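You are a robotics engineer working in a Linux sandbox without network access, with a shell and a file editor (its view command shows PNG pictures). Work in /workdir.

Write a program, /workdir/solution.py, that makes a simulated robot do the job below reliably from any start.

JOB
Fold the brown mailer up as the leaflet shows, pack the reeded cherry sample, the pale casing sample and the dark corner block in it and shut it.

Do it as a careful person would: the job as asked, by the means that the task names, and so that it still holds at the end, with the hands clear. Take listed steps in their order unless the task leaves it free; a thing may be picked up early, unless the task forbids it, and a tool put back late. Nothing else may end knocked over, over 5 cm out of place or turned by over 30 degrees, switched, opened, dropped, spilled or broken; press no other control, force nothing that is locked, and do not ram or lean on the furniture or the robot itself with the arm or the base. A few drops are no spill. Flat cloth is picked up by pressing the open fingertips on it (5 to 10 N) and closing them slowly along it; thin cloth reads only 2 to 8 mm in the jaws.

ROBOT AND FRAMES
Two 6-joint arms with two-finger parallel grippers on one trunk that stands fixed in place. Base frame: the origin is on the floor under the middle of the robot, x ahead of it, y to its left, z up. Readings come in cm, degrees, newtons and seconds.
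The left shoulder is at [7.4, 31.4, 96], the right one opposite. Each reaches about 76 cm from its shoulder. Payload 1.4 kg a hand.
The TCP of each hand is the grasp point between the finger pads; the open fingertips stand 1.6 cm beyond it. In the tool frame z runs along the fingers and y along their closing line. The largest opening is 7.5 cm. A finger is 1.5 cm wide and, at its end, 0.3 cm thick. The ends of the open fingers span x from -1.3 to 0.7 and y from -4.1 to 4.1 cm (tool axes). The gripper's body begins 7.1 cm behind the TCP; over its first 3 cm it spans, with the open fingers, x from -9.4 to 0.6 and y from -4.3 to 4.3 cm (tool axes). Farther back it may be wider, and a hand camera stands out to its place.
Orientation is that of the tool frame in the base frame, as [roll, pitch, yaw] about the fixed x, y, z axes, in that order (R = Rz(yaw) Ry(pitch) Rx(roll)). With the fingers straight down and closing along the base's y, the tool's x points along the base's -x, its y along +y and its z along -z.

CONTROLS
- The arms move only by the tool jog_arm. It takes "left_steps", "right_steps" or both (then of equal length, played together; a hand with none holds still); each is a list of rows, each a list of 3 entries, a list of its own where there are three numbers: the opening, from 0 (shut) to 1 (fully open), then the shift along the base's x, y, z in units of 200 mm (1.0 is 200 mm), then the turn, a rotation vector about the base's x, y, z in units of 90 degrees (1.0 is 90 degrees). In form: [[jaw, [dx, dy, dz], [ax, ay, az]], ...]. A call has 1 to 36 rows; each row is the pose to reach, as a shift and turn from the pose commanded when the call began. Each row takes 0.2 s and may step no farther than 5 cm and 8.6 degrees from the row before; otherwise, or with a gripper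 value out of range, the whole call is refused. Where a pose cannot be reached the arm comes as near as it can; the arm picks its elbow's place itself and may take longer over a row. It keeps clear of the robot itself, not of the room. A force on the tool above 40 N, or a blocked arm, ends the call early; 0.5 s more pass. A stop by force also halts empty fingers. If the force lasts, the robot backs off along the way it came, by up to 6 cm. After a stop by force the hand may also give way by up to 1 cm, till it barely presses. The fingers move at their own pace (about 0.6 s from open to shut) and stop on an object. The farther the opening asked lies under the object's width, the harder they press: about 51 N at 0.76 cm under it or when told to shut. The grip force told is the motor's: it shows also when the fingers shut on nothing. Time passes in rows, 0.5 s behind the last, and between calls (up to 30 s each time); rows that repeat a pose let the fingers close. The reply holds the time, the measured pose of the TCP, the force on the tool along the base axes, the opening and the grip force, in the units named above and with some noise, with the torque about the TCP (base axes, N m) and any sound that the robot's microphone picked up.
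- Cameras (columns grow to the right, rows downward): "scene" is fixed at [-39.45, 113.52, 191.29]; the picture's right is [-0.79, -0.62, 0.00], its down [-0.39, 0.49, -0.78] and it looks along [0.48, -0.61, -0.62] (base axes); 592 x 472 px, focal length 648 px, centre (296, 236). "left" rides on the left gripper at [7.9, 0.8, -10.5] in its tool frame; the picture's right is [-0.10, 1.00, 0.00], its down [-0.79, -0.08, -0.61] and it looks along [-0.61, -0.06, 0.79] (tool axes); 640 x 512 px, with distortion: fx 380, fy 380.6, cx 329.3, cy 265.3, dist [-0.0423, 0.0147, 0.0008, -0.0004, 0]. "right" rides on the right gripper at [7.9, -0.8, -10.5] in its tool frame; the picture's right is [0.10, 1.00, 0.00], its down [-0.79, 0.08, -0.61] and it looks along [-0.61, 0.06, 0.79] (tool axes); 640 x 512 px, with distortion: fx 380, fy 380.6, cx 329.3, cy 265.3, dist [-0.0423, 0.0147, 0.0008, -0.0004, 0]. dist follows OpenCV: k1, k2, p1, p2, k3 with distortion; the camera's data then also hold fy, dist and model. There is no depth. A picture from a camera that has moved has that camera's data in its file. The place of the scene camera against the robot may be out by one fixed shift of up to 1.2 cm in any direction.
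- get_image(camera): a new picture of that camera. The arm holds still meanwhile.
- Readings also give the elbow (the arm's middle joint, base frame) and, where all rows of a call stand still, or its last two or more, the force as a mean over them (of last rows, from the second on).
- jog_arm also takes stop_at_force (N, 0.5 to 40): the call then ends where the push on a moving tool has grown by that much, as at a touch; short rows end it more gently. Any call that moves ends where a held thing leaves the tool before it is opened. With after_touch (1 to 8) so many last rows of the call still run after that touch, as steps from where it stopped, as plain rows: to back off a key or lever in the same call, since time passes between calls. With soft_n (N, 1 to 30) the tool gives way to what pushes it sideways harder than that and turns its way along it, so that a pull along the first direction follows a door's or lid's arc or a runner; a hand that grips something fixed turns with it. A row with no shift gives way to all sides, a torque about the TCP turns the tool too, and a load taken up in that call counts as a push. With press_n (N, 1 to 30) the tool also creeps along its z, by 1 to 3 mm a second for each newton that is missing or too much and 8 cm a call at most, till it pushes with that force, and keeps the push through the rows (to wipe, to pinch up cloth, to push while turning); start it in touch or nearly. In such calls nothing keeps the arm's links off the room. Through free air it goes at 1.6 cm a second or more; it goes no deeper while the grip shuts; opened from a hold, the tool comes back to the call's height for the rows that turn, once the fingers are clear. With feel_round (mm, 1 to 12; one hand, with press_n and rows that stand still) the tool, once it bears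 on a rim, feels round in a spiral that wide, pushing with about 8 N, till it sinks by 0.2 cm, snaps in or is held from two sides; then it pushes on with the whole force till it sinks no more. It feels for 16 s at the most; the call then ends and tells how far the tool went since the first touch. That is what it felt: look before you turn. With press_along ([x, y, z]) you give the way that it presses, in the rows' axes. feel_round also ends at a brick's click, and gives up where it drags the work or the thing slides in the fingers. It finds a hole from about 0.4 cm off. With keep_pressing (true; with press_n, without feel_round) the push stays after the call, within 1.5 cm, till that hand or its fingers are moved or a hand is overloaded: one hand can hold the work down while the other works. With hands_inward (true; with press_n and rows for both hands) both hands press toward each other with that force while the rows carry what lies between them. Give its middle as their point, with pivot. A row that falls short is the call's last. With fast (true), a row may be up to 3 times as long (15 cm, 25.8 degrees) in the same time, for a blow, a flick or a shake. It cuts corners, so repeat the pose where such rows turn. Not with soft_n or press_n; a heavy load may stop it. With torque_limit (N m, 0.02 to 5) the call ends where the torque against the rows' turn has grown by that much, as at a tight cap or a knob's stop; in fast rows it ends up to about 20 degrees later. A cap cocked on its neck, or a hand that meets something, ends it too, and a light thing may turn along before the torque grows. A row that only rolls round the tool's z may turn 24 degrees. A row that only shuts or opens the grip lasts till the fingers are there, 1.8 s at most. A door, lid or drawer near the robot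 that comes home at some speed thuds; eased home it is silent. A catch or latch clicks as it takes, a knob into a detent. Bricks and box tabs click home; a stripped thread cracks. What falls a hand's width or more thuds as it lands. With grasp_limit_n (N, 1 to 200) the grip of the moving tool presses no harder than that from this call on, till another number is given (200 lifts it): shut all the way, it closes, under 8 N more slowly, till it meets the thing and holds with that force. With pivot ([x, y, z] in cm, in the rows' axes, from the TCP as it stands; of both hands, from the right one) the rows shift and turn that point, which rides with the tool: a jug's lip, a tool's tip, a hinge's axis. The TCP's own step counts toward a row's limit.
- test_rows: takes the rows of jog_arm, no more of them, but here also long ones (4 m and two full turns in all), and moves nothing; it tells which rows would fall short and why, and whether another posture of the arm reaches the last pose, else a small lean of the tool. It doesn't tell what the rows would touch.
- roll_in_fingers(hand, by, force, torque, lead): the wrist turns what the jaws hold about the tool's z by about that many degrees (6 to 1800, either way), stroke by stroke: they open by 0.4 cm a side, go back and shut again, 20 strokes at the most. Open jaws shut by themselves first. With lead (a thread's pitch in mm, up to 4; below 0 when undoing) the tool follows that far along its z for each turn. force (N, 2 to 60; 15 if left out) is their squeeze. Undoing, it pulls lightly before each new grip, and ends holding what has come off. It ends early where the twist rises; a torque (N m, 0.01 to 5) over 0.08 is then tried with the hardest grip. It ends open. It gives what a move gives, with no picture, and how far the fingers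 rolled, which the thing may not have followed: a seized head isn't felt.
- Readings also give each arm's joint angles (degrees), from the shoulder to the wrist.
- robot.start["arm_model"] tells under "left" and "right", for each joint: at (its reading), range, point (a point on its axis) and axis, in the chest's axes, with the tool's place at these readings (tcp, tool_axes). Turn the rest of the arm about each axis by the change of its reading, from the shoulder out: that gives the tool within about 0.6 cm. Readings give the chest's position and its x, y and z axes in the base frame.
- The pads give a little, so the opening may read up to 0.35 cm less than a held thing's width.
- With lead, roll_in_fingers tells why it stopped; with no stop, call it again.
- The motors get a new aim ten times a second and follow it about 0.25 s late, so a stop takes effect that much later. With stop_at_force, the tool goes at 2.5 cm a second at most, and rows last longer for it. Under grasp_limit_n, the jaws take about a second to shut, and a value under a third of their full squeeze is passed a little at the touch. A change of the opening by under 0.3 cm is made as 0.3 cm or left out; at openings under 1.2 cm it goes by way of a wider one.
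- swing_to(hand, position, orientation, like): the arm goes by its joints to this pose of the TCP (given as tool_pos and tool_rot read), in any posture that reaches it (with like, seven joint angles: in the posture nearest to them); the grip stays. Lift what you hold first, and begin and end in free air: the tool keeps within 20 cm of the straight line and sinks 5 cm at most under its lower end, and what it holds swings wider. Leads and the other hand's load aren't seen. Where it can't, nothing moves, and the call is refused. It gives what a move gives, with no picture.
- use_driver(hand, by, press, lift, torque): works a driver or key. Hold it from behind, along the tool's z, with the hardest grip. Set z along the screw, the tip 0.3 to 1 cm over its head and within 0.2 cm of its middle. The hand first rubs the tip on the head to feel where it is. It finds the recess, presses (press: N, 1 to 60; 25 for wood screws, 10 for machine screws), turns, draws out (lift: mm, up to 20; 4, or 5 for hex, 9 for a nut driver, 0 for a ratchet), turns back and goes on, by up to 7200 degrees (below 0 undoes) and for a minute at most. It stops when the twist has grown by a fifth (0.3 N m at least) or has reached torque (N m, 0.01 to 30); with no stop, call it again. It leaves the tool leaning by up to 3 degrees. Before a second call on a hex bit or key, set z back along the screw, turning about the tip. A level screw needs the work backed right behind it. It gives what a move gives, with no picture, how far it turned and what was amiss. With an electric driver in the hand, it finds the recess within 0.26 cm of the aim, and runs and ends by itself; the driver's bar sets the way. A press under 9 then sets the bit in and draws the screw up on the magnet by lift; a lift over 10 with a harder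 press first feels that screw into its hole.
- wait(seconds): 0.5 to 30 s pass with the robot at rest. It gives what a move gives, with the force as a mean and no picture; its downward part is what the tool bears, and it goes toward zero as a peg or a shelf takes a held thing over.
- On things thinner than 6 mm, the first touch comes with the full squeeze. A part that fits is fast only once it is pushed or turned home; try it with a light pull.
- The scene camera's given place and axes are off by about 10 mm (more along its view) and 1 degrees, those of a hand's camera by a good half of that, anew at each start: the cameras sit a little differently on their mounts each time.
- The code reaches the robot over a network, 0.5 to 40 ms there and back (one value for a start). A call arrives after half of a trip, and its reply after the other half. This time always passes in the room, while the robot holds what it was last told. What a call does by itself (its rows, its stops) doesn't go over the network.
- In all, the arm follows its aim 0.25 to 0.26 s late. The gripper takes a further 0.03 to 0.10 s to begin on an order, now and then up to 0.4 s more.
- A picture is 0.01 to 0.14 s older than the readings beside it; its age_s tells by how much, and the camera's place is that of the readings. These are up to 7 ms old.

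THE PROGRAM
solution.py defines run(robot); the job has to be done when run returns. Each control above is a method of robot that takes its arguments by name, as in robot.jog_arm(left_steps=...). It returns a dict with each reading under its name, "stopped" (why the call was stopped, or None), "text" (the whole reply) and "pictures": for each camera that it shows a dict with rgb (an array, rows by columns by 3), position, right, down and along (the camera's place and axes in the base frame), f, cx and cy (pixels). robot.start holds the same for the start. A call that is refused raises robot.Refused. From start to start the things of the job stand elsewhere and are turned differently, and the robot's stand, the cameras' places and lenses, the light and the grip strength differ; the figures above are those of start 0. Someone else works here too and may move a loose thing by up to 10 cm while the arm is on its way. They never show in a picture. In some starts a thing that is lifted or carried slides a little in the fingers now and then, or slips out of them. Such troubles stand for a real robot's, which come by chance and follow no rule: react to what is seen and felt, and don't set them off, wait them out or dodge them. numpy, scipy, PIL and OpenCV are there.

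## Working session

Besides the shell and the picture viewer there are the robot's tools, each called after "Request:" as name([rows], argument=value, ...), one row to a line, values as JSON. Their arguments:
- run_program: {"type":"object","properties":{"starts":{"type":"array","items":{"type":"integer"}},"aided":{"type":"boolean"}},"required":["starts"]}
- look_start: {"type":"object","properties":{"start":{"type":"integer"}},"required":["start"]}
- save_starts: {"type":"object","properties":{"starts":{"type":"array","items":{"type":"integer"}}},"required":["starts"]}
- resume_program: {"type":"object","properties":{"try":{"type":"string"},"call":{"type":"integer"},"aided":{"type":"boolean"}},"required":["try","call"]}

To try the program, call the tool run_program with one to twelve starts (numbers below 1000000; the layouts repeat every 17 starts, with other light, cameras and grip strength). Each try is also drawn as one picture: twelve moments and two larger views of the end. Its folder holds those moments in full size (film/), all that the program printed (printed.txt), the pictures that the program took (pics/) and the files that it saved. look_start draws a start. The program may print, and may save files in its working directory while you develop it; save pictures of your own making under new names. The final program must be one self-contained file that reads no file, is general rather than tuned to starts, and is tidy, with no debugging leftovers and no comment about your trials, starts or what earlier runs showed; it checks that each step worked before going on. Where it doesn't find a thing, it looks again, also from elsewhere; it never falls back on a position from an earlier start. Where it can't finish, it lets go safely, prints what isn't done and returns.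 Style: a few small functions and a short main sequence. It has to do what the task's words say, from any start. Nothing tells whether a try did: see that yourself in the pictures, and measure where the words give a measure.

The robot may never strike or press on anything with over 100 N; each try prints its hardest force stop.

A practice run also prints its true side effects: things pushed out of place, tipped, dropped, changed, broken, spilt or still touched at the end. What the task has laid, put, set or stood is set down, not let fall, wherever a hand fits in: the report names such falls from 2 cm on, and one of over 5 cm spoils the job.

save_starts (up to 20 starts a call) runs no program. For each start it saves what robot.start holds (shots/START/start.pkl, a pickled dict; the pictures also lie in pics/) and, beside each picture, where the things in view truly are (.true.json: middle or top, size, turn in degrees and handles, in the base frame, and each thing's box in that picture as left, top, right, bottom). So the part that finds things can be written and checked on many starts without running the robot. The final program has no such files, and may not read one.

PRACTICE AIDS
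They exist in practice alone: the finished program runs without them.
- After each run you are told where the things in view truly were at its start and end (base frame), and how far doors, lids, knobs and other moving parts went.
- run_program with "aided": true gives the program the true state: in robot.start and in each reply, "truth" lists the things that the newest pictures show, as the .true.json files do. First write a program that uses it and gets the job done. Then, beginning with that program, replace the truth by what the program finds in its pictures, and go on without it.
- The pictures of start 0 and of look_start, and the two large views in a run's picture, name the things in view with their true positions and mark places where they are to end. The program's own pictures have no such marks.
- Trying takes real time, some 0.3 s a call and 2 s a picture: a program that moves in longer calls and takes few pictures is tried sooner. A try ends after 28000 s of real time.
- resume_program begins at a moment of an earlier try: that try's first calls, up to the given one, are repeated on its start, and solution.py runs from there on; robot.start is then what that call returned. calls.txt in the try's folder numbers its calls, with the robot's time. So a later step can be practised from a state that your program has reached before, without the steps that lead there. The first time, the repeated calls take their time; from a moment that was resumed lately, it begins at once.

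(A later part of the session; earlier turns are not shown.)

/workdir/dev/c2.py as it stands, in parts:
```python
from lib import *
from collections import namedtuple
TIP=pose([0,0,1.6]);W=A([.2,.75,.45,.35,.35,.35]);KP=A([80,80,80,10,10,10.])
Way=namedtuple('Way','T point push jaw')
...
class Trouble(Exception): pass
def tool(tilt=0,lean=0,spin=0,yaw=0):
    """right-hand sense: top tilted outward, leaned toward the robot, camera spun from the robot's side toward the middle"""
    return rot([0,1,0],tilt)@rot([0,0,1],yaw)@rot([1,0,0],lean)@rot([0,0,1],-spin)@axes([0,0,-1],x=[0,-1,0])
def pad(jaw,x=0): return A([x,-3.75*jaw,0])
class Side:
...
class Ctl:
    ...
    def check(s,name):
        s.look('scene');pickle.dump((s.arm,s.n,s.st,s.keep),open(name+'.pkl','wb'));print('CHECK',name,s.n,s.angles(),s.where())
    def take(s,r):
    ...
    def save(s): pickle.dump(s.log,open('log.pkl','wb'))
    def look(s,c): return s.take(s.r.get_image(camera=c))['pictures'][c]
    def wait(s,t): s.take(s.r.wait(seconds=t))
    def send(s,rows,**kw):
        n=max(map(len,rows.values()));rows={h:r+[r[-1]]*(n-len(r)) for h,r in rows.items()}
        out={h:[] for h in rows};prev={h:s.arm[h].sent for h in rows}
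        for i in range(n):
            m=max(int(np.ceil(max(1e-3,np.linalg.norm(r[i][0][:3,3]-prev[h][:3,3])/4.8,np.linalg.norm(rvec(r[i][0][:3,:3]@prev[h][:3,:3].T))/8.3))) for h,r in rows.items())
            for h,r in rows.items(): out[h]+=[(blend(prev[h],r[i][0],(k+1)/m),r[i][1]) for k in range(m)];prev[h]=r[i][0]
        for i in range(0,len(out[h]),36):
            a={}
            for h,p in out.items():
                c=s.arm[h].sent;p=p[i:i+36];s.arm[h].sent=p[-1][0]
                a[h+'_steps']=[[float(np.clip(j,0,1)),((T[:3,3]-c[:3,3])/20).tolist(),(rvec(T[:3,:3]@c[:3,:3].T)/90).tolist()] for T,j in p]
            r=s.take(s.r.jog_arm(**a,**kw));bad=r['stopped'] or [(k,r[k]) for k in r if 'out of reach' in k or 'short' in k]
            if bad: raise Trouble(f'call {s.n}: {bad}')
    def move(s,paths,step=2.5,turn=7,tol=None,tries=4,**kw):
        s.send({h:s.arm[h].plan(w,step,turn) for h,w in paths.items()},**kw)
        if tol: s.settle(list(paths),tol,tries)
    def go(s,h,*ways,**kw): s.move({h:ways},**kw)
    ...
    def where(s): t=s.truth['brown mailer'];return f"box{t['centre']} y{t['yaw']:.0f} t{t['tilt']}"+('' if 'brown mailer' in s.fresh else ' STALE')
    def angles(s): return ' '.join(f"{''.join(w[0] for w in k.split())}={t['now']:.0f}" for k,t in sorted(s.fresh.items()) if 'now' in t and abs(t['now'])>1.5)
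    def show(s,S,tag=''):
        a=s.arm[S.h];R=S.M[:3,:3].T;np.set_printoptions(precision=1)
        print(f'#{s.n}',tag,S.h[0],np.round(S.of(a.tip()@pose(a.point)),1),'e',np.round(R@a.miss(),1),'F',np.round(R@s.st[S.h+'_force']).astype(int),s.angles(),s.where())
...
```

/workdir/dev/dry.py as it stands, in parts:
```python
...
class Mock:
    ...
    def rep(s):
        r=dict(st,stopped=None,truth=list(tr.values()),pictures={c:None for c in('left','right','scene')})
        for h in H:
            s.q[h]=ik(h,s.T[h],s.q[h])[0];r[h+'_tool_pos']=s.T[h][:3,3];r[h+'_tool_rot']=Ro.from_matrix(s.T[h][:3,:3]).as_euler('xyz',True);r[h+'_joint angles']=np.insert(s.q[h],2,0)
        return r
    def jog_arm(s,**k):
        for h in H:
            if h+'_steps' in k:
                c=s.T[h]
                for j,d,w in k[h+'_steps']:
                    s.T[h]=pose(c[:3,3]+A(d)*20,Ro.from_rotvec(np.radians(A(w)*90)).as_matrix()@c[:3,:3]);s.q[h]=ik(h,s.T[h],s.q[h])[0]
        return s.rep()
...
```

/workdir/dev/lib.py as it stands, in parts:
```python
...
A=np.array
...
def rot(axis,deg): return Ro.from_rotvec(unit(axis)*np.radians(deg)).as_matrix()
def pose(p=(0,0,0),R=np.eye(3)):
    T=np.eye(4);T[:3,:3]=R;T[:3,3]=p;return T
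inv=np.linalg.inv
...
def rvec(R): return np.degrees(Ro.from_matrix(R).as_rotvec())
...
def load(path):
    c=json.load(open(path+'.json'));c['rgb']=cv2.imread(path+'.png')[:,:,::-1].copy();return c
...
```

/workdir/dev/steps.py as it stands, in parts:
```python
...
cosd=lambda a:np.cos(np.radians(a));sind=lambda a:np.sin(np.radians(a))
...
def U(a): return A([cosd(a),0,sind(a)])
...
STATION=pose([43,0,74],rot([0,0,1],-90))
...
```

```bash
cd /workdir; cat >> dev/steps.py <<'E'
def holder(O,wall=90,roll=0,down=0,jaw=0,x=5):
    w=O([x,-5.65-3.2*cosd(wall),.15+3.2*sind(wall)],rot([1,0,0],90-wall)@tool(24,0,-90),[0,0,-down],jaw)
    edge=O.M@pose([9.8,0,0]);return w._replace(T=edge@pose(R=rot([0,1,0],roll))@inv(edge)@w.T)
def roll(b,h):
    S,O=Side(h,STATION),Side(OTHER[h],STATION);L=25;b.arm[h].bias*=0
    b.move({O.h:[holder(O,80,7)],h:[S([27,.5,10],tool(45,L)),S([27,.5,1.2],tool(55,L))]},tol=.3);b.look(h);b.show(S,'raised')
    b.go(h,S([20,.5,1.2],tool(55,L)),step=1)
    arc=lambda a:S(A([9.83,.5,.15])+10.3*U(a),tool(55,L))
    b.move({O.h:[holder(O,80,7),holder(O,80,3),holder(O,80,0,4)],h:[arc(a) for a in(10,20,30,40,50)]},step=1);b.show(S,50)
    def B(x,z,tilt,gap): return S([x,.5,z],tool(tilt,L),jaw=gap/7.5,point=-pad(gap/7.5))
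    def a(x,z,tilt,gap): return S([x,.5,z],tool(tilt,L),jaw=gap/7.5,point=pad(gap/7.5))
    b.go(h,B(16.3,8.3,58,2.5),B(15.5,8.8,60,5.5),B(13.5,9.1,60,5.5),step=1);b.show(S,60)
    b.go(h,a(13,4.2,60,5.5),step=1);b.show(S,75)
    b.move({h:[a(10,4.2,60,5.5)],O.h:[holder(O,85,0,4),holder(O,92,0,4)]},step=.7);b.look('scene');b.show(S,90)
    for p in((9.9,4.2,45,5.5),(9.9,3.8,25,5),(9.9,3.2,10,4),(9.9,2.5,0,2.5)):
        b.go(h,a(*p),step=1,turn=4);b.look('scene');b.show(S,p[2])
    b.go(h,a(9.9,2.5,0,1.5),a(9.9,2.5,0,.8),a(9.6,2.5,0,0),a(9.6,2.5,0,0));print(b.last['text'][-300:] if 'click' in b.last['text'] else 'no click',b.st[h+'_opening']);b.wait(2);b.look('scene');b.show(S,'squeezed')
    b.go(h,S([9.5,.5,2.5],tool(0,L),jaw=.2),S([9.5,.5,2.5],tool(0,L),jaw=.5),S([9.5,-2,10],tool(0,L),jaw=.5),S([20,-2,16],tool(20,L),jaw=.5));b.look('scene');b.show(S,'free')
E
sed -i 's/        s.n+=1$/        s.n+=1;s.last=r/' dev/c2.py
sed -i "s/r=dict(st,stopped=None,/r=dict(st,text='',stopped=None,/" dev/dry.py
cat > solution.py <<'E'
import sys; sys.path.insert(0,'/workdir/dev')
from steps import *
def run(robot):
    b=Ctl(robot,resume='035_start16/ears')
    try:
        roll(b,'right');b.check('roll')
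    except Trouble as e: print('TROUBLE',e)
    b.save()
E
python3 dev/dry.py 035_start16/ears
```

```text
no click 0.0
dry done
```

Request:
resume_program(try="035_start16", call=71, aided=true)

```text
start 16: the program ran to its end; ended at 198 s after 24 calls; force stops 0; side effects: sample box front is still touched; picture: runs/036_start16/film.png
truly, at the start (base frame, cm): brown mailer middle [41.6, -4.5, 74.1], turned -86.0 degrees; reeded cherry sample middle [33.2, 26.8, 74.9], turned 104.0 degrees; brown mailer inside top [42.0, -4.5, 74.3], turned -86.0 degrees; pale casing sample middle [57.8, 17.8, 74.9], turned -105.0 degrees; dark corner block middle [48.6, -40.5, 74.9], turned -137.0 degrees; brown mailer right front ear middle [33.8, -17.1, 74.1], turned to -0.0 degrees (shut 90.0, open 0.0); brown mailer right outer wall middle [42.5, -17.5, 74.1], turned to -0.0 degrees (shut 90.0, open 0.0); brown mailer right wall top middle [42.8, -20.9, 74.1], turned to 0.0 degrees (shut 90.0, open 0.0); brown mailer right inner wall middle [43.1, -24.4, 74.1], turned to 0.0 degrees (shut 90.0, open 0.0); brown mailer front wall middle [32.8, -5.2, 74.1], turned to 0.0 degrees (shut 90.0, open 0.0); brown mailer right back ear middle [51.1, -15.8, 74.1], turned to 0.0 degrees (shut 90.0, open 0.0); brown mailer left front ear middle [32.0, 6.8, 74.1], turned to -0.0 degrees (shut 90.0, open 0.0); brown mailer left inner wall middle [40.1, 15.4, 74.1], turned to 0.0 degrees (shut 90.0, open 0.0); brown mailer left wall top middle [40.3, 11.9, 74.1], turned to 0.0 degrees (shut 90.0, open 0.0); brown mailer left outer wall middle [40.6, 8.5, 74.1], turned to -0.0 degrees (shut 90.0, open 0.0); brown mailer back wall middle [50.4, -3.8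, 74.1], turned to -0.0 degrees (shut 90.0, open 0.0)
truly, at the end (base frame, cm): brown mailer middle [43.0, -0.3, 74.1], turned -89.0 degrees; reeded cherry sample middle [32.8, 28.1, 74.9], turned 114.0 degrees; brown mailer inside top [43.4, -0.3, 74.3], turned -89.0 degrees; pale casing sample middle [57.6, 20.7, 74.9], turned -109.0 degrees; dark corner block middle [48.6, -40.5, 74.9], turned -137.0 degrees; brown mailer left front ear middle [37.4, 11.6, 77.2], turned to 0.2 degrees (shut 90.0, open 0.0); brown mailer front wall middle [37.5, -0.3, 77.3], turned to 91.7 degrees (shut 90.0, open 0.0); brown mailer left outer wall middle [42.9, 12.7, 74.2], turned to 0.5 degrees (shut 90.0, open 0.0); brown mailer left wall top middle [42.9, 16.2, 74.2], turned to 1.2 degrees (shut 90.0, open 0.0); brown mailer left back ear middle [49.7, 11.8, 77.0], turned to 0.2 degrees (shut 90.0, open 0.0); brown mailer right inner wall middle [43.1, -11.8, 81.5], turned to 64.7 degrees (shut 90.0, open 0.0); brown mailer back wall middle [49.8, -0.2, 77.1], turned to 68.7 degrees (shut 90.0, open 0.0); brown mailer right wall top middle [43.2, -14.3, 79.3], turned to 28.5 degrees (shut 90.0, open 0.0); brown mailer left inner wall middle [42.9, 19.6, 74.4], turned to 0.9 degrees (shut 90.0, open 0.0); brown mailer right front ear middle [40.1, -9.9, 77.1], turned to 88.0 degrees (shut 90.0, open 0.0); brown mailer right lid wing middle [53.0, -11.2, 85.2], turned to 1.3 degrees (shut 90.0, open 0.0)
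truly, parts that move: brown mailer right front ear turns from 90 (shut) to 0 (open) degrees: -0 at the start, -0 to 121.7 on the way, 88 at the end; brown mailer right outer wall turns from 90 (shut) to 0 (open) degrees: -0 at the start, -0.8 to 90.4 on the way, 89.6 at the end; brown mailer right wall top turns from 90 (shut) to 0 (open) degrees: 0 at the start, 0 to 59.2 on the way, 28.5 at the end; brown mailer right inner wall turns from 90 (shut) to 0 (open) degrees: 0 at the start, 0 to 112.9 on the way, 64.7 at the end; brown mailer front wall turns from 90 (shut) to 0 (open) degrees: 0 at the start, -1.4 to 91.7 on the way, 91.7 at the end; brown mailer right back ear turns from 90 (shut) to 0 (open) degrees: 0 at the start, 0 to 114.6 on the way, 89.4 at the end; brown mailer left front ear turns from 90 (shut) to 0 (open) degrees: -0 at the start, -0 to 0.2 on the way, 0.2 at the end; brown mailer left inner wall turns from 90 (shut) to 0 (open) degrees: 0 at the start, 0 to 1 on the way, 0.9 at the end
#75 raised r [27.2  0.5  1.1] e [ 0.2  0.  -0.1] F [-1 -2  1] bw=76 fw=79 low=2 lwt=3 rfe=71 box[43.2, -0.2, 75.7] y-89 t6
#77 50 r [16.7  0.6  7.7] e [ 0.2  0.1 -0.4] F [ 2  3 -4] fw=80 rbe=70 rfe=76 riw=7 row=46 rwt=8 box[43.1, -0.2, 74.1] y-89 t0
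#78 60 r [13.8  0.7  9.4] e [0.3 0.2 0.3] F [ 3  2 -1] fw=80 rbe=79 rfe=83 riw=5 row=66 rwt=6 box[43.1, -0.2, 74.1] y-89 t0
#79 75 r [13.3  0.6  4.1] e [ 0.3  0.1 -0.1] F [3 0 2] fw=80 rbe=88 rfe=88 riw=5 row=86 rwt=6 box[43.1, -0.2, 74.1] y-89 t0
#81 90 r [11.   0.8  3.8] e [ 1.   0.4 -0.4] F [ 5 -2  2] bw=68 fw=91 rbe=93 rfe=90 riw=12 row=90 rwt=31 box[43.2, -0.2, 74.1] y-89 t0
#83 45 r [10.4  1.1  4.6] e [0.5 0.6 0.5] F [ 3  0 -1] bw=68 fw=92 rbe=97 rfe=90 riw=13 row=90 rwt=50 box[43.2, -0.2, 74.1] y-89 t0
#85 25 r [9.9 1.2 4.5] e [0.  0.7 0.8] F [ 2 -1  4] bw=68 fw=92 rbe=100 rfe=90 riw=33 row=90 rwt=59 box[43.2, -0.2, 74.1] y-89 t0
#87 10 r [9.9 1.3 4.3] e [-0.   0.8  1.2] F [ 4 -4  6] bw=68 fw=92 rbe=95 rfe=90 riw=76 row=90 rwt=44 box[43.2, -0.1, 74.1] y-89 t0
#89 0 r [9.7 1.3 4.5] e [-0.2  0.9  2. ] F [ 6 -6 12] bw=68 fw=92 rbe=92 rfe=90 riw=107 row=90 rwt=30 box[43.2, -0.1, 74.1] y-89 t0
no click 2.45
#92 squeezed r [8.8 1.5 4.6] e [-0.8  1.   2.1] F [ 0 -1  9] bw=68 fw=92 rbe=89 rfe=90 riw=113 row=90 rwt=27 box[43.2, -0.1, 74.1] y-89 t0
#94 free r [20.1 -2.  16. ] e [ 0.1 -0.   0. ] F [ 0 -2 -2] bw=69 fw=92 rfe=88 riw=65 rwt=28 box[43.0, -0.3, 74.1] y-89 t0
CHECK roll 95 bw=69 fw=92 rfe=88 riw=65 rwt=28 box[43.0, -0.3, 74.1] y-89 t0
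```

```bash
cd /workdir; tail -26 runs/036_start16/calls.txt | cut -c1-150; python3 - <<'E'
import pickle
L=pickle.load(open('/workdir/runs/036_start16/log.pkl','rb'))
ks=set()
for e in L:
    for k in e['st']:
        if k not in ks: ks.add(k);print(e['n'],k,str(e['st'][k])[:80]) if e['n']>72 else None
E
ls runs/036_start16/pics | grep png | tr '\n' ' '; python3 dev/mont.py 36 3 .66 f5 f7 f8 f9 f10 f11
```

```text
70 170.7 s get_image
71 170.8 s get_image
72 173.4 s jog_arm
73 174.3 s jog_arm
74 175.5 s jog_arm
75 175.5 s get_image
76 177.5 s jog_arm
77 179.9 s jog_arm
78 181.5 s jog_arm
79 182.8 s jog_arm
80 184.4 s jog_arm
81 184.4 s get_image
82 185.8 s jog_arm
83 185.8 s get_image
84 187.6 s jog_arm
85 187.7 s get_image
86 189.0 s jog_arm
87 189.1 s get_image
88 190.8 s jog_arm
89 190.8 s get_image
90 192.7 s jog_arm
91 195.3 s wait
92 195.3 s get_image
93 198.3 s jog_arm
94 198.3 s get_image
95 198.3 s get_image
097_scene.png 101_right.png 108_scene.png 110_scene.png 112_scene.png 114_scene.png 116_scene.png 119_scene.png 121_scene.png 122_scene.png 6
```

View /workdir/runs/036_start16/film.png

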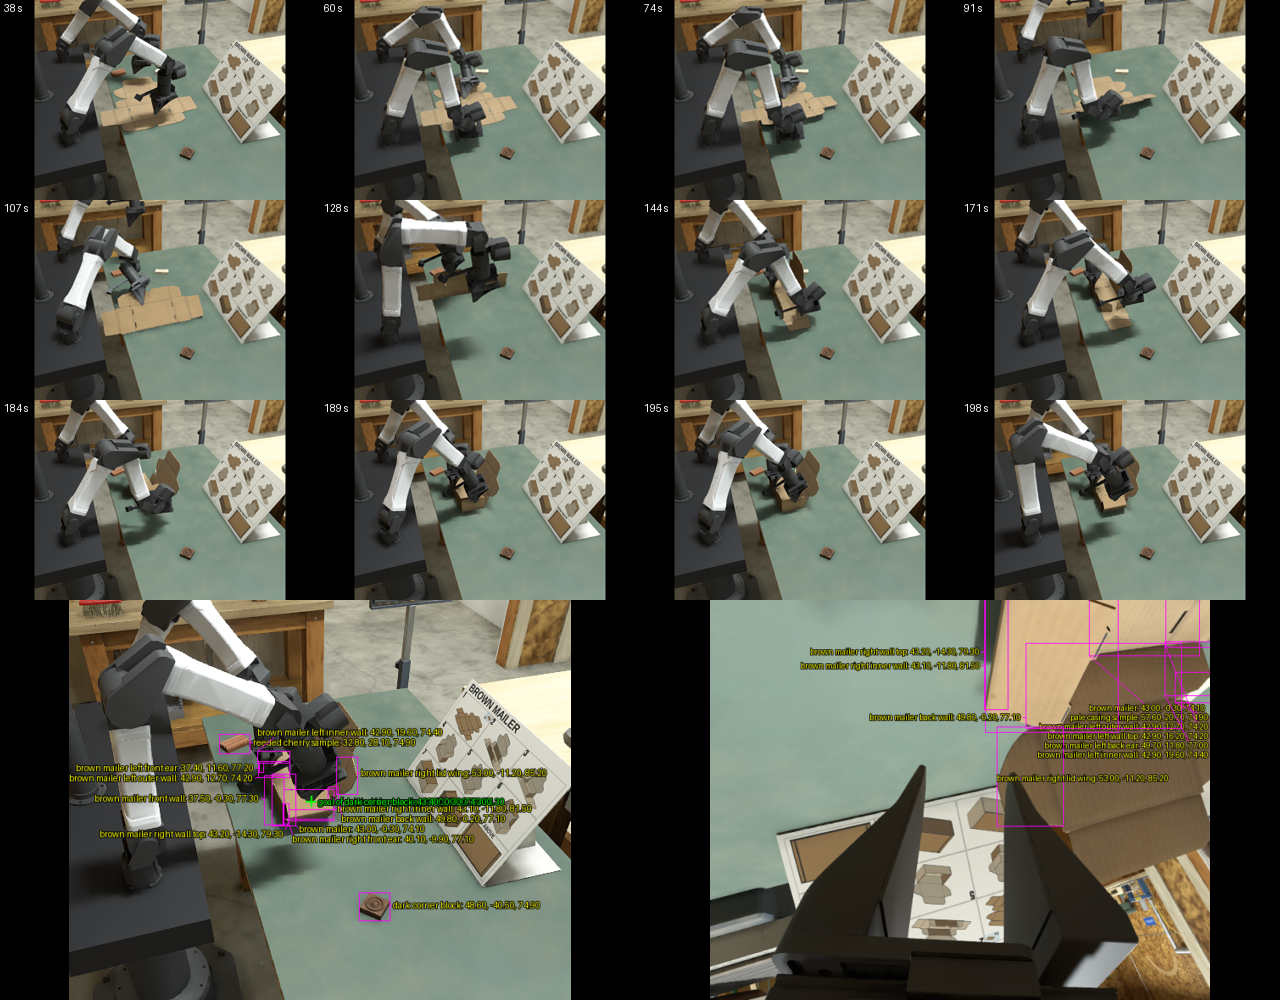

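```bash
cd /workdir
cat > solution.py <<'E'
import sys; sys.path.insert(0,'/workdir/dev')
from steps import *
def run(robot):
    b=Ctl(robot,resume='035_start16/ears')
    O=Side('left',STATION);S=Side('right',STATION)
    def see(t): b.look('right');x=b.angles();b.look('scene');print(t,x,'|',b.angles(),b.where())
    try:
        b.go('right',S([18,-2,16],tool(25,25),jaw=.5))
        b.wait(30);b.wait(30);see('60 s')
        b.go('left',holder(O,70),holder(O,70,jaw=.3),holder(O,70,jaw=.8));see('open')
        b.go('left',holder(O,70,jaw=.3),holder(O,70),holder(O,70),holder(O,100,down=4),holder(O,110,down=4));see('110')
        b.wait(30);b.wait(30);see('held')
        b.go('left',holder(O,75),holder(O,75,jaw=.3),holder(O,75,jaw=.8));see('open');b.wait(20);see('later')
    except Trouble as e: print('TROUBLE',e)
    b.save()
E
```

```text
(no output)
```

Request:
resume_program(try="035_start16", call=71, aided=true)

```text
start 16: the program ran to its end; ended at 323 s after 21 calls; force stops 0; side effects: none; picture: runs/037_start16/film.png
truly, at the start (base frame, cm): brown mailer middle [41.6, -4.5, 74.1], turned -86.0 degrees; reeded cherry sample middle [33.2, 26.8, 74.9], turned 104.0 degrees; brown mailer inside top [42.0, -4.5, 74.3], turned -86.0 degrees; pale casing sample middle [57.8, 17.8, 74.9], turned -105.0 degrees; dark corner block middle [48.6, -40.5, 74.9], turned -137.0 degrees; brown mailer right front ear middle [33.8, -17.1, 74.1], turned to -0.0 degrees (shut 90.0, open 0.0); brown mailer right outer wall middle [42.5, -17.5, 74.1], turned to -0.0 degrees (shut 90.0, open 0.0); brown mailer right wall top middle [42.8, -20.9, 74.1], turned to 0.0 degrees (shut 90.0, open 0.0); brown mailer right inner wall middle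 [43.1, -24.4, 74.1], turned to 0.0 degrees (shut 90.0, open 0.0); brown mailer front wall middle [32.8, -5.2, 74.1], turned to 0.0 degrees (shut 90.0, open 0.0); brown mailer right back ear middle [51.1, -15.8, 74.1], turned to 0.0 degrees (shut 90.0, open 0.0); brown mailer left front ear middle [32.0, 6.8, 74.1], turned to -0.0 degrees (shut 90.0, open 0.0); brown mailer left inner wall middle [40.1, 15.4, 74.1], turned to 0.0 degrees (shut 90.0, open 0.0); brown mailer left wall top middle [40.3, 11.9, 74.1], turned to 0.0 degrees (shut 90.0, open 0.0); brown mailer left outer wall middle [40.6, 8.5, 74.1], turned to -0.0 degrees (shut 90.0, open 0.0); brown mailer back wall middle [50.4, -3.8, 74.1], turned to -0.0 degrees (shut 90.0, open 0.0)
truly, at the end (base frame, cm): brown mailer middle [44.1, -0.7, 74.1], turned -90.0 degrees; reeded cherry sample middle [32.8, 28.1, 74.9], turned 114.0 degrees; brown mailer inside top [44.5, -0.7, 74.3], turned -90.0 degrees; pale casing sample middle [57.6, 20.7, 74.9], turned -109.0 degrees; dark corner block middle [48.6, -40.5, 74.9], turned -137.0 degrees; brown mailer left front ear middle [36.8, 11.3, 76.7], turned to -0.6 degrees (shut 90.0, open 0.0); brown mailer front wall middle [36.8, -0.7, 76.8], turned to 58.6 degrees (shut 90.0, open 0.0); brown mailer left outer wall middle [44.0, 12.3, 74.2], turned to 0.7 degrees (shut 90.0, open 0.0); brown mailer left wall top middle [44.0, 15.8, 74.2], turned to 0.6 degrees (shut 90.0, open 0.0); brown mailer right front ear middle [38.7, -11.6, 77.8], turned to 56.9 degrees (shut 90.0, open 0.0); brown mailer left back ear middle [50.5, 11.4, 77.0], turned to 0.1 degrees (shut 90.0, open 0.0); brown mailer left inner wall middle [44.0, 19.2, 74.3], turned to 0.1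 degrees (shut 90.0, open 0.0); brown mailer right lid wing middle [53.1, -11.6, 85.5], turned to 1.2 degrees (shut 90.0, open 0.0); brown mailer back wall middle [50.6, -0.6, 77.2], turned to 73.3 degrees (shut 90.0, open 0.0); brown mailer right inner wall middle [44.2, -20.6, 74.3], turned to 1.2 degrees (shut 90.0, open 0.0); brown mailer right back ear middle [48.4, -11.1, 77.7], turned to 66.5 degrees (shut 90.0, open 0.0)
truly, parts that move: brown mailer right front ear turns from 90 (shut) to 0 (open) degrees: -0 at the start, -0 to 71.1 on the way, 56.9 at the end; brown mailer right outer wall turns from 90 (shut) to 0 (open) degrees: -0 at the start, -0 to 0.5 on the way, 0.5 at the end; brown mailer right wall top turns from 90 (shut) to 0 (open) degrees: 0 at the start, 0 to 2.9 on the way, 2.9 at the end; brown mailer right inner wall turns from 90 (shut) to 0 (open) degrees: 0 at the start, 0 to 1.2 on the way, 1.2 at the end; brown mailer front wall turns from 90 (shut) to 0 (open) degrees: 0 at the start, 0 to 100.7 on the way, 58.6 at the end; brown mailer right back ear turns from 90 (shut) to 0 (open) degrees: 0 at the start, 0 to 66.8 on the way, 66.5 at the end; brown mailer left front ear turns from 90 (shut) to 0 (open) degrees: -0 at the start, -0.6 to 0.1 on the way, -0.6 at the end; brown mailer left inner wall turns from 90 (shut) to 0 (open) degrees: 0 at the start, 0 to 0.1 on the way, 0.1 at the end
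60 s bw=78 fw=90 rfe=71 | bw=78 fw=90 rfe=71 box[42.8, -0.3, 74.1] y-89 t0
open bw=76 fw=52 rbe=67 rfe=71 | bw=76 fw=52 rbe=67 rfe=71 box[43.0, -0.2, 74.1] y-90 t0
110 bw=73 fw=94 low=2 rfe=71 | bw=73 fw=94 low=2 rfe=71 box[44.9, -1.4, 75.2] y-90 t9
held bw=73 fw=101 low=2 rfe=49 | bw=73 fw=101 low=2 rfe=49 box[44.9, -1.5, 74.9] y-90 t4
open bw=73 fw=59 rbe=66 rfe=57 | bw=73 fw=59 rbe=66 rfe=57 box[44.1, -0.7, 74.1] y-90 t0
later bw=73 fw=59 rbe=66 rfe=57 | bw=73 fw=59 rbe=66 rfe=57 box[44.1, -0.7, 74.1] y-90 t0
```

```bash
cd /workdir
cat > solution.py <<'E'
import sys; sys.path.insert(0,'/workdir/dev')
from steps import *
def run(robot):
    b=Ctl(robot,resume='036_start16/roll');h='right';L=25
    O=Side('left',STATION);S=Side('right',STATION)
    def see(t):
        b.look('right');x=dict(b.fresh);b.look('left');x.update(b.fresh);b.look('scene');x.update(b.fresh);b.fresh=x;b.show(S,t)
    def a(x,z,tilt,gap,f=0): return S([x,.5,z],tool(tilt,L),[0,0,-f],jaw=gap/7.5,point=pad(gap/7.5))
    try:
        P=lambda x,y,z:S([x,y,z],tool(50,10))
        b.go(h,P(22,8,10),P(16,10,5),P(8,9.5,4),P(8,5.8,4),step=1.5);b.wait(5);see('pushed')
        b.go(h,P(8,9,4),P(18,9,6),P(22,5,10));see('left')
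        b.go(h,a(19,7,45,5.5),a(16,5,45,5.5),a(13,4.2,45,5.5),a(10,4.2,45,5.5),step=1);see('up')
        b.go(h,a(9.9,3.8,25,5),step=1,turn=4);see(25)
        b.go(h,a(9.9,3,10,4.5,2),step=1,turn=4);see(10)
        b.go(h,a(9.9,2.3,0,3.5,4),step=1,turn=4);see(0)
        for i in range(4):
            b.go(h,a(9.9,2.3,0,2.5,4),a(9.9,2.3,0,1.5,4),a(9.9,2.3,0,.8,4),a(9.6,2.3,0,0,4),a(9.6,2.3,0,0,4));print(b.last['text'][-300:] if 'click' in b.last['text'] else 'no click',b.st[h+'_opening']);see('squeezed')
            b.go(h,a(9.9,2.3,0,3,4))
        b.go(h,S([9.5,.5,2.5],tool(0,L),jaw=.6),S([9.5,-2,10],tool(0,L),jaw=.6),S([20,-2,16],tool(20,L),jaw=.5));see('free');b.check('x')
    except Trouble as e: print('TROUBLE',e)
    b.save()
E
python3 dev/dry.py 036_start16/roll
```

```text
no click 3.74
no click 3.74
no click 3.74
no click 3.74
dry done
```

Request:
resume_program(try="036_start16", call=95, aided=true)

```text
start 16: the program ran to its end; ended at 221 s after 18 calls; force stops 0; side effects: sample box front is still touched; sample box right side is still touched; sample box right inner is still touched; picture: runs/038_start16/film.png
truly, at the start (base frame, cm): brown mailer middle [41.6, -4.5, 74.1], turned -86.0 degrees; reeded cherry sample middle [33.2, 26.8, 74.9], turned 104.0 degrees; brown mailer inside top [42.0, -4.5, 74.3], turned -86.0 degrees; pale casing sample middle [57.8, 17.8, 74.9], turned -105.0 degrees; dark corner block middle [48.6, -40.5, 74.9], turned -137.0 degrees; brown mailer right front ear middle [33.8, -17.1, 74.1], turned to -0.0 degrees (shut 90.0, open 0.0); brown mailer right outer wall middle [42.5, -17.5, 74.1], turned to -0.0 degrees (shut 90.0, open 0.0); brown mailer right wall top middle [42.8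, -20.9, 74.1], turned to 0.0 degrees (shut 90.0, open 0.0); brown mailer right inner wall middle [43.1, -24.4, 74.1], turned to 0.0 degrees (shut 90.0, open 0.0); brown mailer front wall middle [32.8, -5.2, 74.1], turned to 0.0 degrees (shut 90.0, open 0.0); brown mailer right back ear middle [51.1, -15.8, 74.1], turned to 0.0 degrees (shut 90.0, open 0.0); brown mailer left front ear middle [32.0, 6.8, 74.1], turned to -0.0 degrees (shut 90.0, open 0.0); brown mailer left inner wall middle [40.1, 15.4, 74.1], turned to 0.0 degrees (shut 90.0, open 0.0); brown mailer left wall top middle [40.3, 11.9, 74.1], turned to 0.0 degrees (shut 90.0, open 0.0); brown mailer left outer wall middle [40.6, 8.5, 74.1], turned to -0.0 degrees (shut 90.0, open 0.0); brown mailer back wall middle [50.4, -3.8, 74.1], turned to -0.0 degrees (shut 90.0, open 0.0)
truly, at the end (base frame, cm): brown mailer middle [43.1, 0.1, 74.2], turned -88.0 degrees; reeded cherry sample middle [32.8, 28.1, 74.9], turned 114.0 degrees; brown mailer inside top [43.5, 0.1, 74.3], turned -88.0 degrees; dark corner block middle [48.6, -40.5, 74.9], turned -137.0 degrees; brown mailer right inner wall middle [43.4, -7.1, 79.7], turned to 104.0 degrees (shut 90.0, open 0.0); brown mailer right wall top middle [43.5, -9.9, 80.8], turned to 16.2 degrees (shut 90.0, open 0.0); brown mailer right outer wall middle [43.5, -9.9, 77.3], turned to 87.7 degrees (shut 90.0, open 0.0); brown mailer right front ear middle [40.4, -9.5, 77.1], turned to 89.4 degrees (shut 90.0, open 0.0); brown mailer right back ear middle [48.0, -9.3, 77.9], turned to 89.7 degrees (shut 90.0, open 0.0); brown mailer left front ear middle [37.2, 11.9, 77.2], turned to 0.2 degrees (shut 90.0, open 0.0); brown mailer front wall middle [37.6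, -0.1, 77.3], turned to 91.8 degrees (shut 90.0, open 0.0); brown mailer left outer wall middle [42.7, 13.1, 74.2], turned to 0.4 degrees (shut 90.0, open 0.0); brown mailer back wall middle [50.0, 0.3, 77.1], turned to 67.5 degrees (shut 90.0, open 0.0); brown mailer right lid wing middle [53.7, -10.6, 85.1], turned to 0.8 degrees (shut 90.0, open 0.0); brown mailer left back ear middle [49.5, 12.3, 76.9], turned to 0.1 degrees (shut 90.0, open 0.0); brown mailer lid middle [53.3, 0.4, 85.1], turned to 0.3 degrees (shut 90.0, open 0.0)
truly, parts that move: brown mailer right front ear turns from 90 (shut) to 0 (open) degrees: -0 at the start, -0 to 90.1 on the way, 89.4 at the end; brown mailer right outer wall turns from 90 (shut) to 0 (open) degrees: -0 at the start, -0 to 90.4 on the way, 87.7 at the end; brown mailer right wall top turns from 90 (shut) to 0 (open) degrees: 0 at the start, 0 to 59.2 on the way, 16.2 at the end; brown mailer right inner wall turns from 90 (shut) to 0 (open) degrees: 0 at the start, 0 to 112.9 on the way, 104 at the end; brown mailer front wall turns from 90 (shut) to 0 (open) degrees: 0 at the start, 0 to 92.3 on the way, 91.8 at the end; brown mailer right back ear turns from 90 (shut) to 0 (open) degrees: 0 at the start, 0 to 99.8 on the way, 89.7 at the end; brown mailer left front ear turns from 90 (shut) to 0 (open) degrees: -0 at the start, -0 to 0.2 on the way, 0.2 at the end; brown mailer left inner wall turns from 90 (shut) to 0 (open) degrees: 0 at the start, 0 to 1 on the way, 0.9 at the end
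#100 pushed r [9.2 7.3 4.5] e [1.2 1.5 0.5] F [ 4  5 -1] bw=78 fw=92 rbe=74 rfe=88 riw=65 rlw=8 row=44 rwt=28 box[43.0, 0.0, 74.1] y-88 t0
#104 left r [22.2  4.9  9.9] e [ 0.2 -0.1 -0.1] F [ 2  7 -1] bw=71 fw=92 rbe=68 rfe=88 riw=64 row=44 rwt=28 box[43.1, 0.1, 74.1] y-88 t0
#108 up r [10.5  0.6  3.8] e [ 0.5  0.1 -0.4] F [ 4 -3  2] bw=68 fw=92 rbe=85 rfe=89 riw=65 row=80 rwt=29 box[43.1, 0.1, 74.1] y-88 t0
#112 25 r [10.2  0.7  3.8] e [0.3 0.2 0. ] F [ 2 -2  2] bw=68 fw=92 rbe=87 rfe=89 riw=83 row=84 rwt=30 box[43.1, 0.1, 74.1] y-88 t0
TROUBLE call 113: stopped in row 4 (right hand): the held thing left the tool; the commanded pose is now the measured one
```

```bash
cd /workdir
python3 - <<'E'
s=open('/workdir/dev/c2.py').read()
i=s.index("        for i in range(0,len(out[h]),36):");j=s.index("    def move(s,paths")
s=s[:i]+'''        while out[h]:
            a={}
            for h,p in out.items():
                c=s.arm[h].sent;p=p[:36];s.arm[h].sent=p[-1][0]
                a[h+'_steps']=[[float(np.clip(j,0,1)),((T[:3,3]-c[:3,3])/20).tolist(),(rvec(T[:3,:3]@c[:3,:3].T)/90).tolist()] for T,j in p]
            r=s.take(s.r.jog_arm(**a,**kw));bad=r['stopped'] or [(k,r[k]) for k in r if 'out of reach' in k or 'short' in k]
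            if bad and 'held thing left' in str(bad):
                k=int(re.search(r'row (\\d+)',bad).group(1));print('  left tool',s.n,k)
                for h in out: s.arm[h].sent=s.arm[h].meas
                return s.send({h:p[k-1:] for h,p in out.items()},**kw)
            if bad: raise Trouble(f'call {s.n}: {bad}')
            out={h:p[36:] for h,p in out.items()}
    def see(s,S,tag,cams=('right','left','scene')):
        x={}
        for c in cams: s.look(c);x.update(s.fresh)
        s.fresh=x;s.show(S,tag)
'''+s[j:]
s=s.replace('from collections import namedtuple','from collections import namedtuple\nimport re')
open('/workdir/dev/c2.py','w').write(s)
E
cat > solution.py <<'E'
import sys; sys.path.insert(0,'/workdir/dev')
from steps import *
def run(robot):
    b=Ctl(robot,resume='035_start16/ears');h='right';L=25
    O=Side('left',STATION);S=Side('right',STATION)
    see=lambda t:b.see(S,t,('left','scene'))
    def at(end,a,wall,r=3.6,z=2.2,tilt=45,lean=0,f=0):
        return S([9.5+r*cosd(a)+.5*sind(a),end*(5.65+z/np.tan(np.radians(wall))-r*sind(a)+.7*cosd(a)),z],tool(tilt,lean),[-f*sind(a),-f*end*cosd(a),0])
    def a(x,z,tilt,gap,f=0): return S([x,.5,z],tool(tilt,L),[0,0,-f],jaw=gap/7.5,point=pad(gap/7.5))
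    def B(x,z,tilt,gap): return S([x,.5,z],tool(tilt,L),jaw=gap/7.5,point=-pad(gap/7.5))
    try:
        b.go(h,S([15,3.5,2.4],tool(45,15)),*[at(1,t,85,r=3.2,lean=15+(t-70)/5,f=2.5) for t in range(70,161,15)],step=1);b.wait(8);see('ear')
        b.go(h,at(1,110,80,r=3,lean=25),at(1,70,80,r=3,lean=20),at(1,60,80,9,9,lean=20));see('rest');b.check('ear2')
        b.move({O.h:[holder(O,85,7)],h:[S([27,.5,10],tool(45,L)),S([27,.5,1.2],tool(55,L))]},tol=.3)
        b.go(h,S([20,.5,1.2],tool(55,L)),step=1)
        arc=lambda a:S(A([9.83,.5,.15])+10.3*U(a),tool(55,L))
        b.move({O.h:[holder(O,85,7),holder(O,85,3),holder(O,85,0,4)],h:[arc(a) for a in(10,20,30,40,50)]},step=1);see(50)
        b.go(h,B(16.3,8.3,58,2.5),B(15.5,8.8,60,5.5),B(13.5,9.1,60,5.5),a(13,4.2,60,5.5),step=1)
        b.move({h:[a(10,4.2,60,5.5)],O.h:[holder(O,85,0,4),holder(O,92,0,4)]},step=.7);see(90)
        b.go(h,a(9.7,4.2,45,5.5),a(9.7,3.8,25,5),step=1,turn=4);see(25)
        b.go(h,a(9.7,2.8,10,4.5,2),step=1,turn=4);see(10)
        b.go(h,a(9.7,1.8,0,3.5,4),step=1,turn=4);see(0)
        for i in range(2):
            b.go(h,a(9.9,1.8,0,2.5,6),a(9.9,1.8,0,1.5,6),a(9.9,1.8,0,.8,6),a(9.6,1.8,0,0,4),a(9.6,1.8,0,0,4));print(b.last['text'][-300:] if 'click' in b.last['text'] else 'no click',b.st[h+'_opening']);see('squeezed')
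            b.go(h,a(9.9,1.8,0,3,4))
        b.go(h,S([9.5,.5,2.5],tool(0,L),jaw=.6),S([9.5,-2,10],tool(0,L),jaw=.6),S([20,-2,16],tool(20,L),jaw=.5));b.see(S,'free');b.check('x')
    except Trouble as e: print('TROUBLE',e)
    b.save()
E
python3 dev/dry.py 035_start16/ears
```

```text
no click 0.0
no click 0.0
dry done
```

Request:
resume_program(try="035_start16", call=71, aided=true)

```text
start 16: the program ran to its end; ended at 216 s after 43 calls; force stops 0; side effects: sample box front is still touched; picture: runs/039_start16/film.png
truly, at the start (base frame, cm): brown mailer middle [41.6, -4.5, 74.1], turned -86.0 degrees; reeded cherry sample middle [33.2, 26.8, 74.9], turned 104.0 degrees; brown mailer inside top [42.0, -4.5, 74.3], turned -86.0 degrees; pale casing sample middle [57.8, 17.8, 74.9], turned -105.0 degrees; dark corner block middle [48.6, -40.5, 74.9], turned -137.0 degrees; brown mailer right front ear middle [33.8, -17.1, 74.1], turned to -0.0 degrees (shut 90.0, open 0.0); brown mailer right outer wall middle [42.5, -17.5, 74.1], turned to -0.0 degrees (shut 90.0, open 0.0); brown mailer right wall top middle [42.8, -20.9, 74.1], turned to 0.0 degrees (shut 90.0, open 0.0); brown mailer right inner wall middle [43.1, -24.4, 74.1], turned to 0.0 degrees (shut 90.0, open 0.0); brown mailer front wall middle [32.8, -5.2, 74.1], turned to 0.0 degrees (shut 90.0, open 0.0); brown mailer right back ear middle [51.1, -15.8, 74.1], turned to 0.0 degrees (shut 90.0, open 0.0); brown mailer left front ear middle [32.0, 6.8, 74.1], turned to -0.0 degrees (shut 90.0, open 0.0); brown mailer left inner wall middle [40.1, 15.4, 74.1], turned to 0.0 degrees (shut 90.0, open 0.0); brown mailer left wall top middle [40.3, 11.9, 74.1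], turned to 0.0 degrees (shut 90.0, open 0.0); brown mailer left outer wall middle [40.6, 8.5, 74.1], turned to -0.0 degrees (shut 90.0, open 0.0); brown mailer back wall middle [50.4, -3.8, 74.1], turned to -0.0 degrees (shut 90.0, open 0.0)
truly, at the end (base frame, cm): brown mailer middle [43.4, -0.2, 74.2], turned -89.0 degrees; reeded cherry sample middle [32.8, 28.1, 74.9], turned 114.0 degrees; brown mailer inside top [43.8, -0.2, 74.4], turned -89.0 degrees; pale casing sample middle [57.6, 20.7, 74.9], turned -109.0 degrees; dark corner block middle [48.6, -40.5, 74.9], turned -137.0 degrees; brown mailer left front ear middle [37.7, 11.7, 77.2], turned to 0.1 degrees (shut 90.0, open 0.0); brown mailer front wall middle [37.8, -0.3, 77.3], turned to 91.3 degrees (shut 90.0, open 0.0); brown mailer left outer wall middle [43.2, 12.8, 74.2], turned to 0.5 degrees (shut 90.0, open 0.0); brown mailer left wall top middle [43.2, 16.3, 74.2], turned to 1.2 degrees (shut 90.0, open 0.0); brown mailer left back ear middle [49.6, 11.9, 77.1], turned to 0.1 degrees (shut 90.0, open 0.0); brown mailer back wall middle [49.8, -0.1, 77.3], turned to 76.8 degrees (shut 90.0, open 0.0); brown mailer right wall top middle [43.6, -14.0, 79.5], turned to 31.4 degrees (shut 90.0, open 0.0); brown mailer right inner wall middle [43.6, -11.3, 81.3], turned to 69.3 degrees (shut 90.0, open 0.0); brown mailer left inner wall middle [43.1, 19.7, 74.3], turned to 1.1 degrees (shut 90.0, open 0.0); brown mailer right lid wing middle [51.9, -11.0, 85.8], turned to 1.1 degrees (shut 90.0, open 0.0); brown mailer left lid wing middle [51.6, 11.0, 85.7], turned to 0.1 degrees (shut 90.0, open 0.0)
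truly, parts that move: brown mailer right front ear turns from 90 (shut) to 0 (open) degrees: -0 at the start, -0 to 90.1 on the way, 87.7 at the end; brown mailer right outer wall turns from 90 (shut) to 0 (open) degrees: -0 at the start, -0 to 90.5 on the way, 89.5 at the end; brown mailer right wall top turns from 90 (shut) to 0 (open) degrees: 0 at the start, 0 to 64.5 on the way, 31.4 at the end; brown mailer right inner wall turns from 90 (shut) to 0 (open) degrees: 0 at the start, 0 to 124.9 on the way, 69.3 at the end; brown mailer front wall turns from 90 (shut) to 0 (open) degrees: 0 at the start, 0 to 91.5 on the way, 91.3 at the end; brown mailer right back ear turns from 90 (shut) to 0 (open) degrees: 0 at the start, 0 to 138.1 on the way, 89.4 at the end; brown mailer left front ear turns from 90 (shut) to 0 (open) degrees: -0 at the start, -0 to 0.1 on the way, 0.1 at the end; brown mailer left inner wall turns from 90 (shut) to 0 (open) degrees: 0 at the start, 0 to 1.1 on the way, 1.1 at the end
#75 ear r [7.7 4.3 1.5] e [ 1.1  0.3 -0.7] F [ 2 -1  1] bw=77 fw=90 rbe=138 rfe=71 rlw=4 box[42.9, -0.1, 74.2] y-88 t0
#78 rest r [14.4 -0.2  8.7] e [-0.1  0.  -0.3] F [-1  3 -3] bw=74 fw=90 rbe=82 rfe=71 box[42.9, -0.1, 74.2] y-88 t0
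CHECK ear2 79 bw=74 fw=90 rbe=82 rfe=71 box[42.9, -0.1, 74.2] y-88 t0
#87 50 r [16.8  0.5  7.4] e [ 0.3  0.  -0.7] F [ 2  3 -3] bw=74 fw=84 rbe=82 rfe=80 riw=6 row=46 rwt=7 box[43.3, -0.8, 74.3] y-90 t1
#91 90 r [11.   0.9  3.8] e [ 0.9  0.5 -0.4] F [ 7 -3  3] bw=74 fw=91 rbe=92 rfe=90 riw=12 row=90 rwt=28 box[43.4, 0.1, 74.2] y-88 t0
#94 25 r [9.6 1.3 4.5] e [-0.   0.8  0.7] F [ 3 -3  4] bw=74 fw=92 rbe=100 rfe=90 riw=28 row=90 rwt=64 box[43.4, 0.1, 74.1] y-88 t0
#97 10 r [9.6 1.3 3.4] e [-0.1  0.8  0.6] F [ 3 -4  4] bw=74 fw=92 rbe=95 rfe=90 riw=76 row=90 rwt=51 box[43.4, 0.1, 74.1] y-88 t0
  left tool 98 3
#101 0 r [9.6 1.3 3.1] e [-0.1  0.8  1.3] F [ 5 -6 13] bw=74 fw=92 rbe=92 rfe=90 riw=103 row=90 rwt=40 box[43.4, 0.1, 74.1] y-88 t0
no click 1.33
#104 squeezed r [9.  1.4 3.1] e [-0.6  0.9  1.3] F [ 0  0 10] bw=75 fw=91 rbe=90 rfe=90 riw=122 row=90 rwt=49 box[43.4, 0.1, 74.1] y-88 t0
no click 0.88
#108 squeezed r [9.2 1.5 2.9] e [-0.4  1.   1.1] F [-1  2  6] bw=76 fw=91 rbe=90 rfe=90 riw=125 row=90 rwt=53 box[43.5, 0.1, 74.1] y-89 t0
#113 free r [19.9 -2.  15.6] e [-0.1 -0.  -0.4] F [-1  1 -2] bw=77 fw=91 riw=69 rwt=31 box[43.4, -0.2, 74.2] y-89 t0
CHECK x 114 bw=77 fw=91 riw=69 rwt=31 box[43.4, -0.2, 74.2] y-89 t0
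```

```bash
cd /workdir
cat > solution.py <<'E'
import sys; sys.path.insert(0,'/workdir/dev')
from steps import *
def run(robot):
    b=Ctl(robot,resume='039_start16/x');h='right';L=25
    O=Side('left',STATION);S=Side('right',STATION)
    def see(t): b.see(S,f"{t} {b.st[h+'_opening']} {'CLICK' if 'click' in b.last['text'] else ''}",('left',))
    def a(x,z,tilt,gap,f=0): return S([x,.5,z],tool(tilt,L),[0,0,-f],jaw=gap/7.5,point=pad(gap/7.5))
    def c(gap,f=4): return S([9.4,.5,1.8],tool(0,L),[0,0,-f],jaw=gap/7.5)
    try:
        b.go(h,a(19,7,45,5.5),a(16,5,45,5.5),a(13,4.2,45,5.5),a(9.7,4.2,45,5.5),step=1)
        b.go(h,a(9.7,3.8,25,5),a(9.7,2.8,10,4.5,2),a(9.7,1.8,0,3.5,4),a(9.7,1.8,0,2.5,4),step=1,turn=4);see(0)
        b.go(h,c(1.5),c(.8),c(0),c(0));see('first');b.check('sq')
        b.wait(20);see('creep')
        for g in(1.6,2.2,3):
            for i in range(2):
                for k in range(3):b.go(h,c(g),c(g),c(0),c(0))
                see(g)
        b.go(h,c(0,20),c(0,20));b.wait(5);see('down');b.go(h,c(0))
        b.go(h,S([9.5,.5,2.5],tool(0,L),jaw=.6),S([9.5,-2,10],tool(0,L),jaw=.6),S([20,-2,16],tool(20,L),jaw=.5));b.see(S,'free');b.check('x')
    except Trouble as e: print('TROUBLE',e)
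    b.save()
E
python3 dev/dry.py 039_start16/x
```

```text
dry done
```

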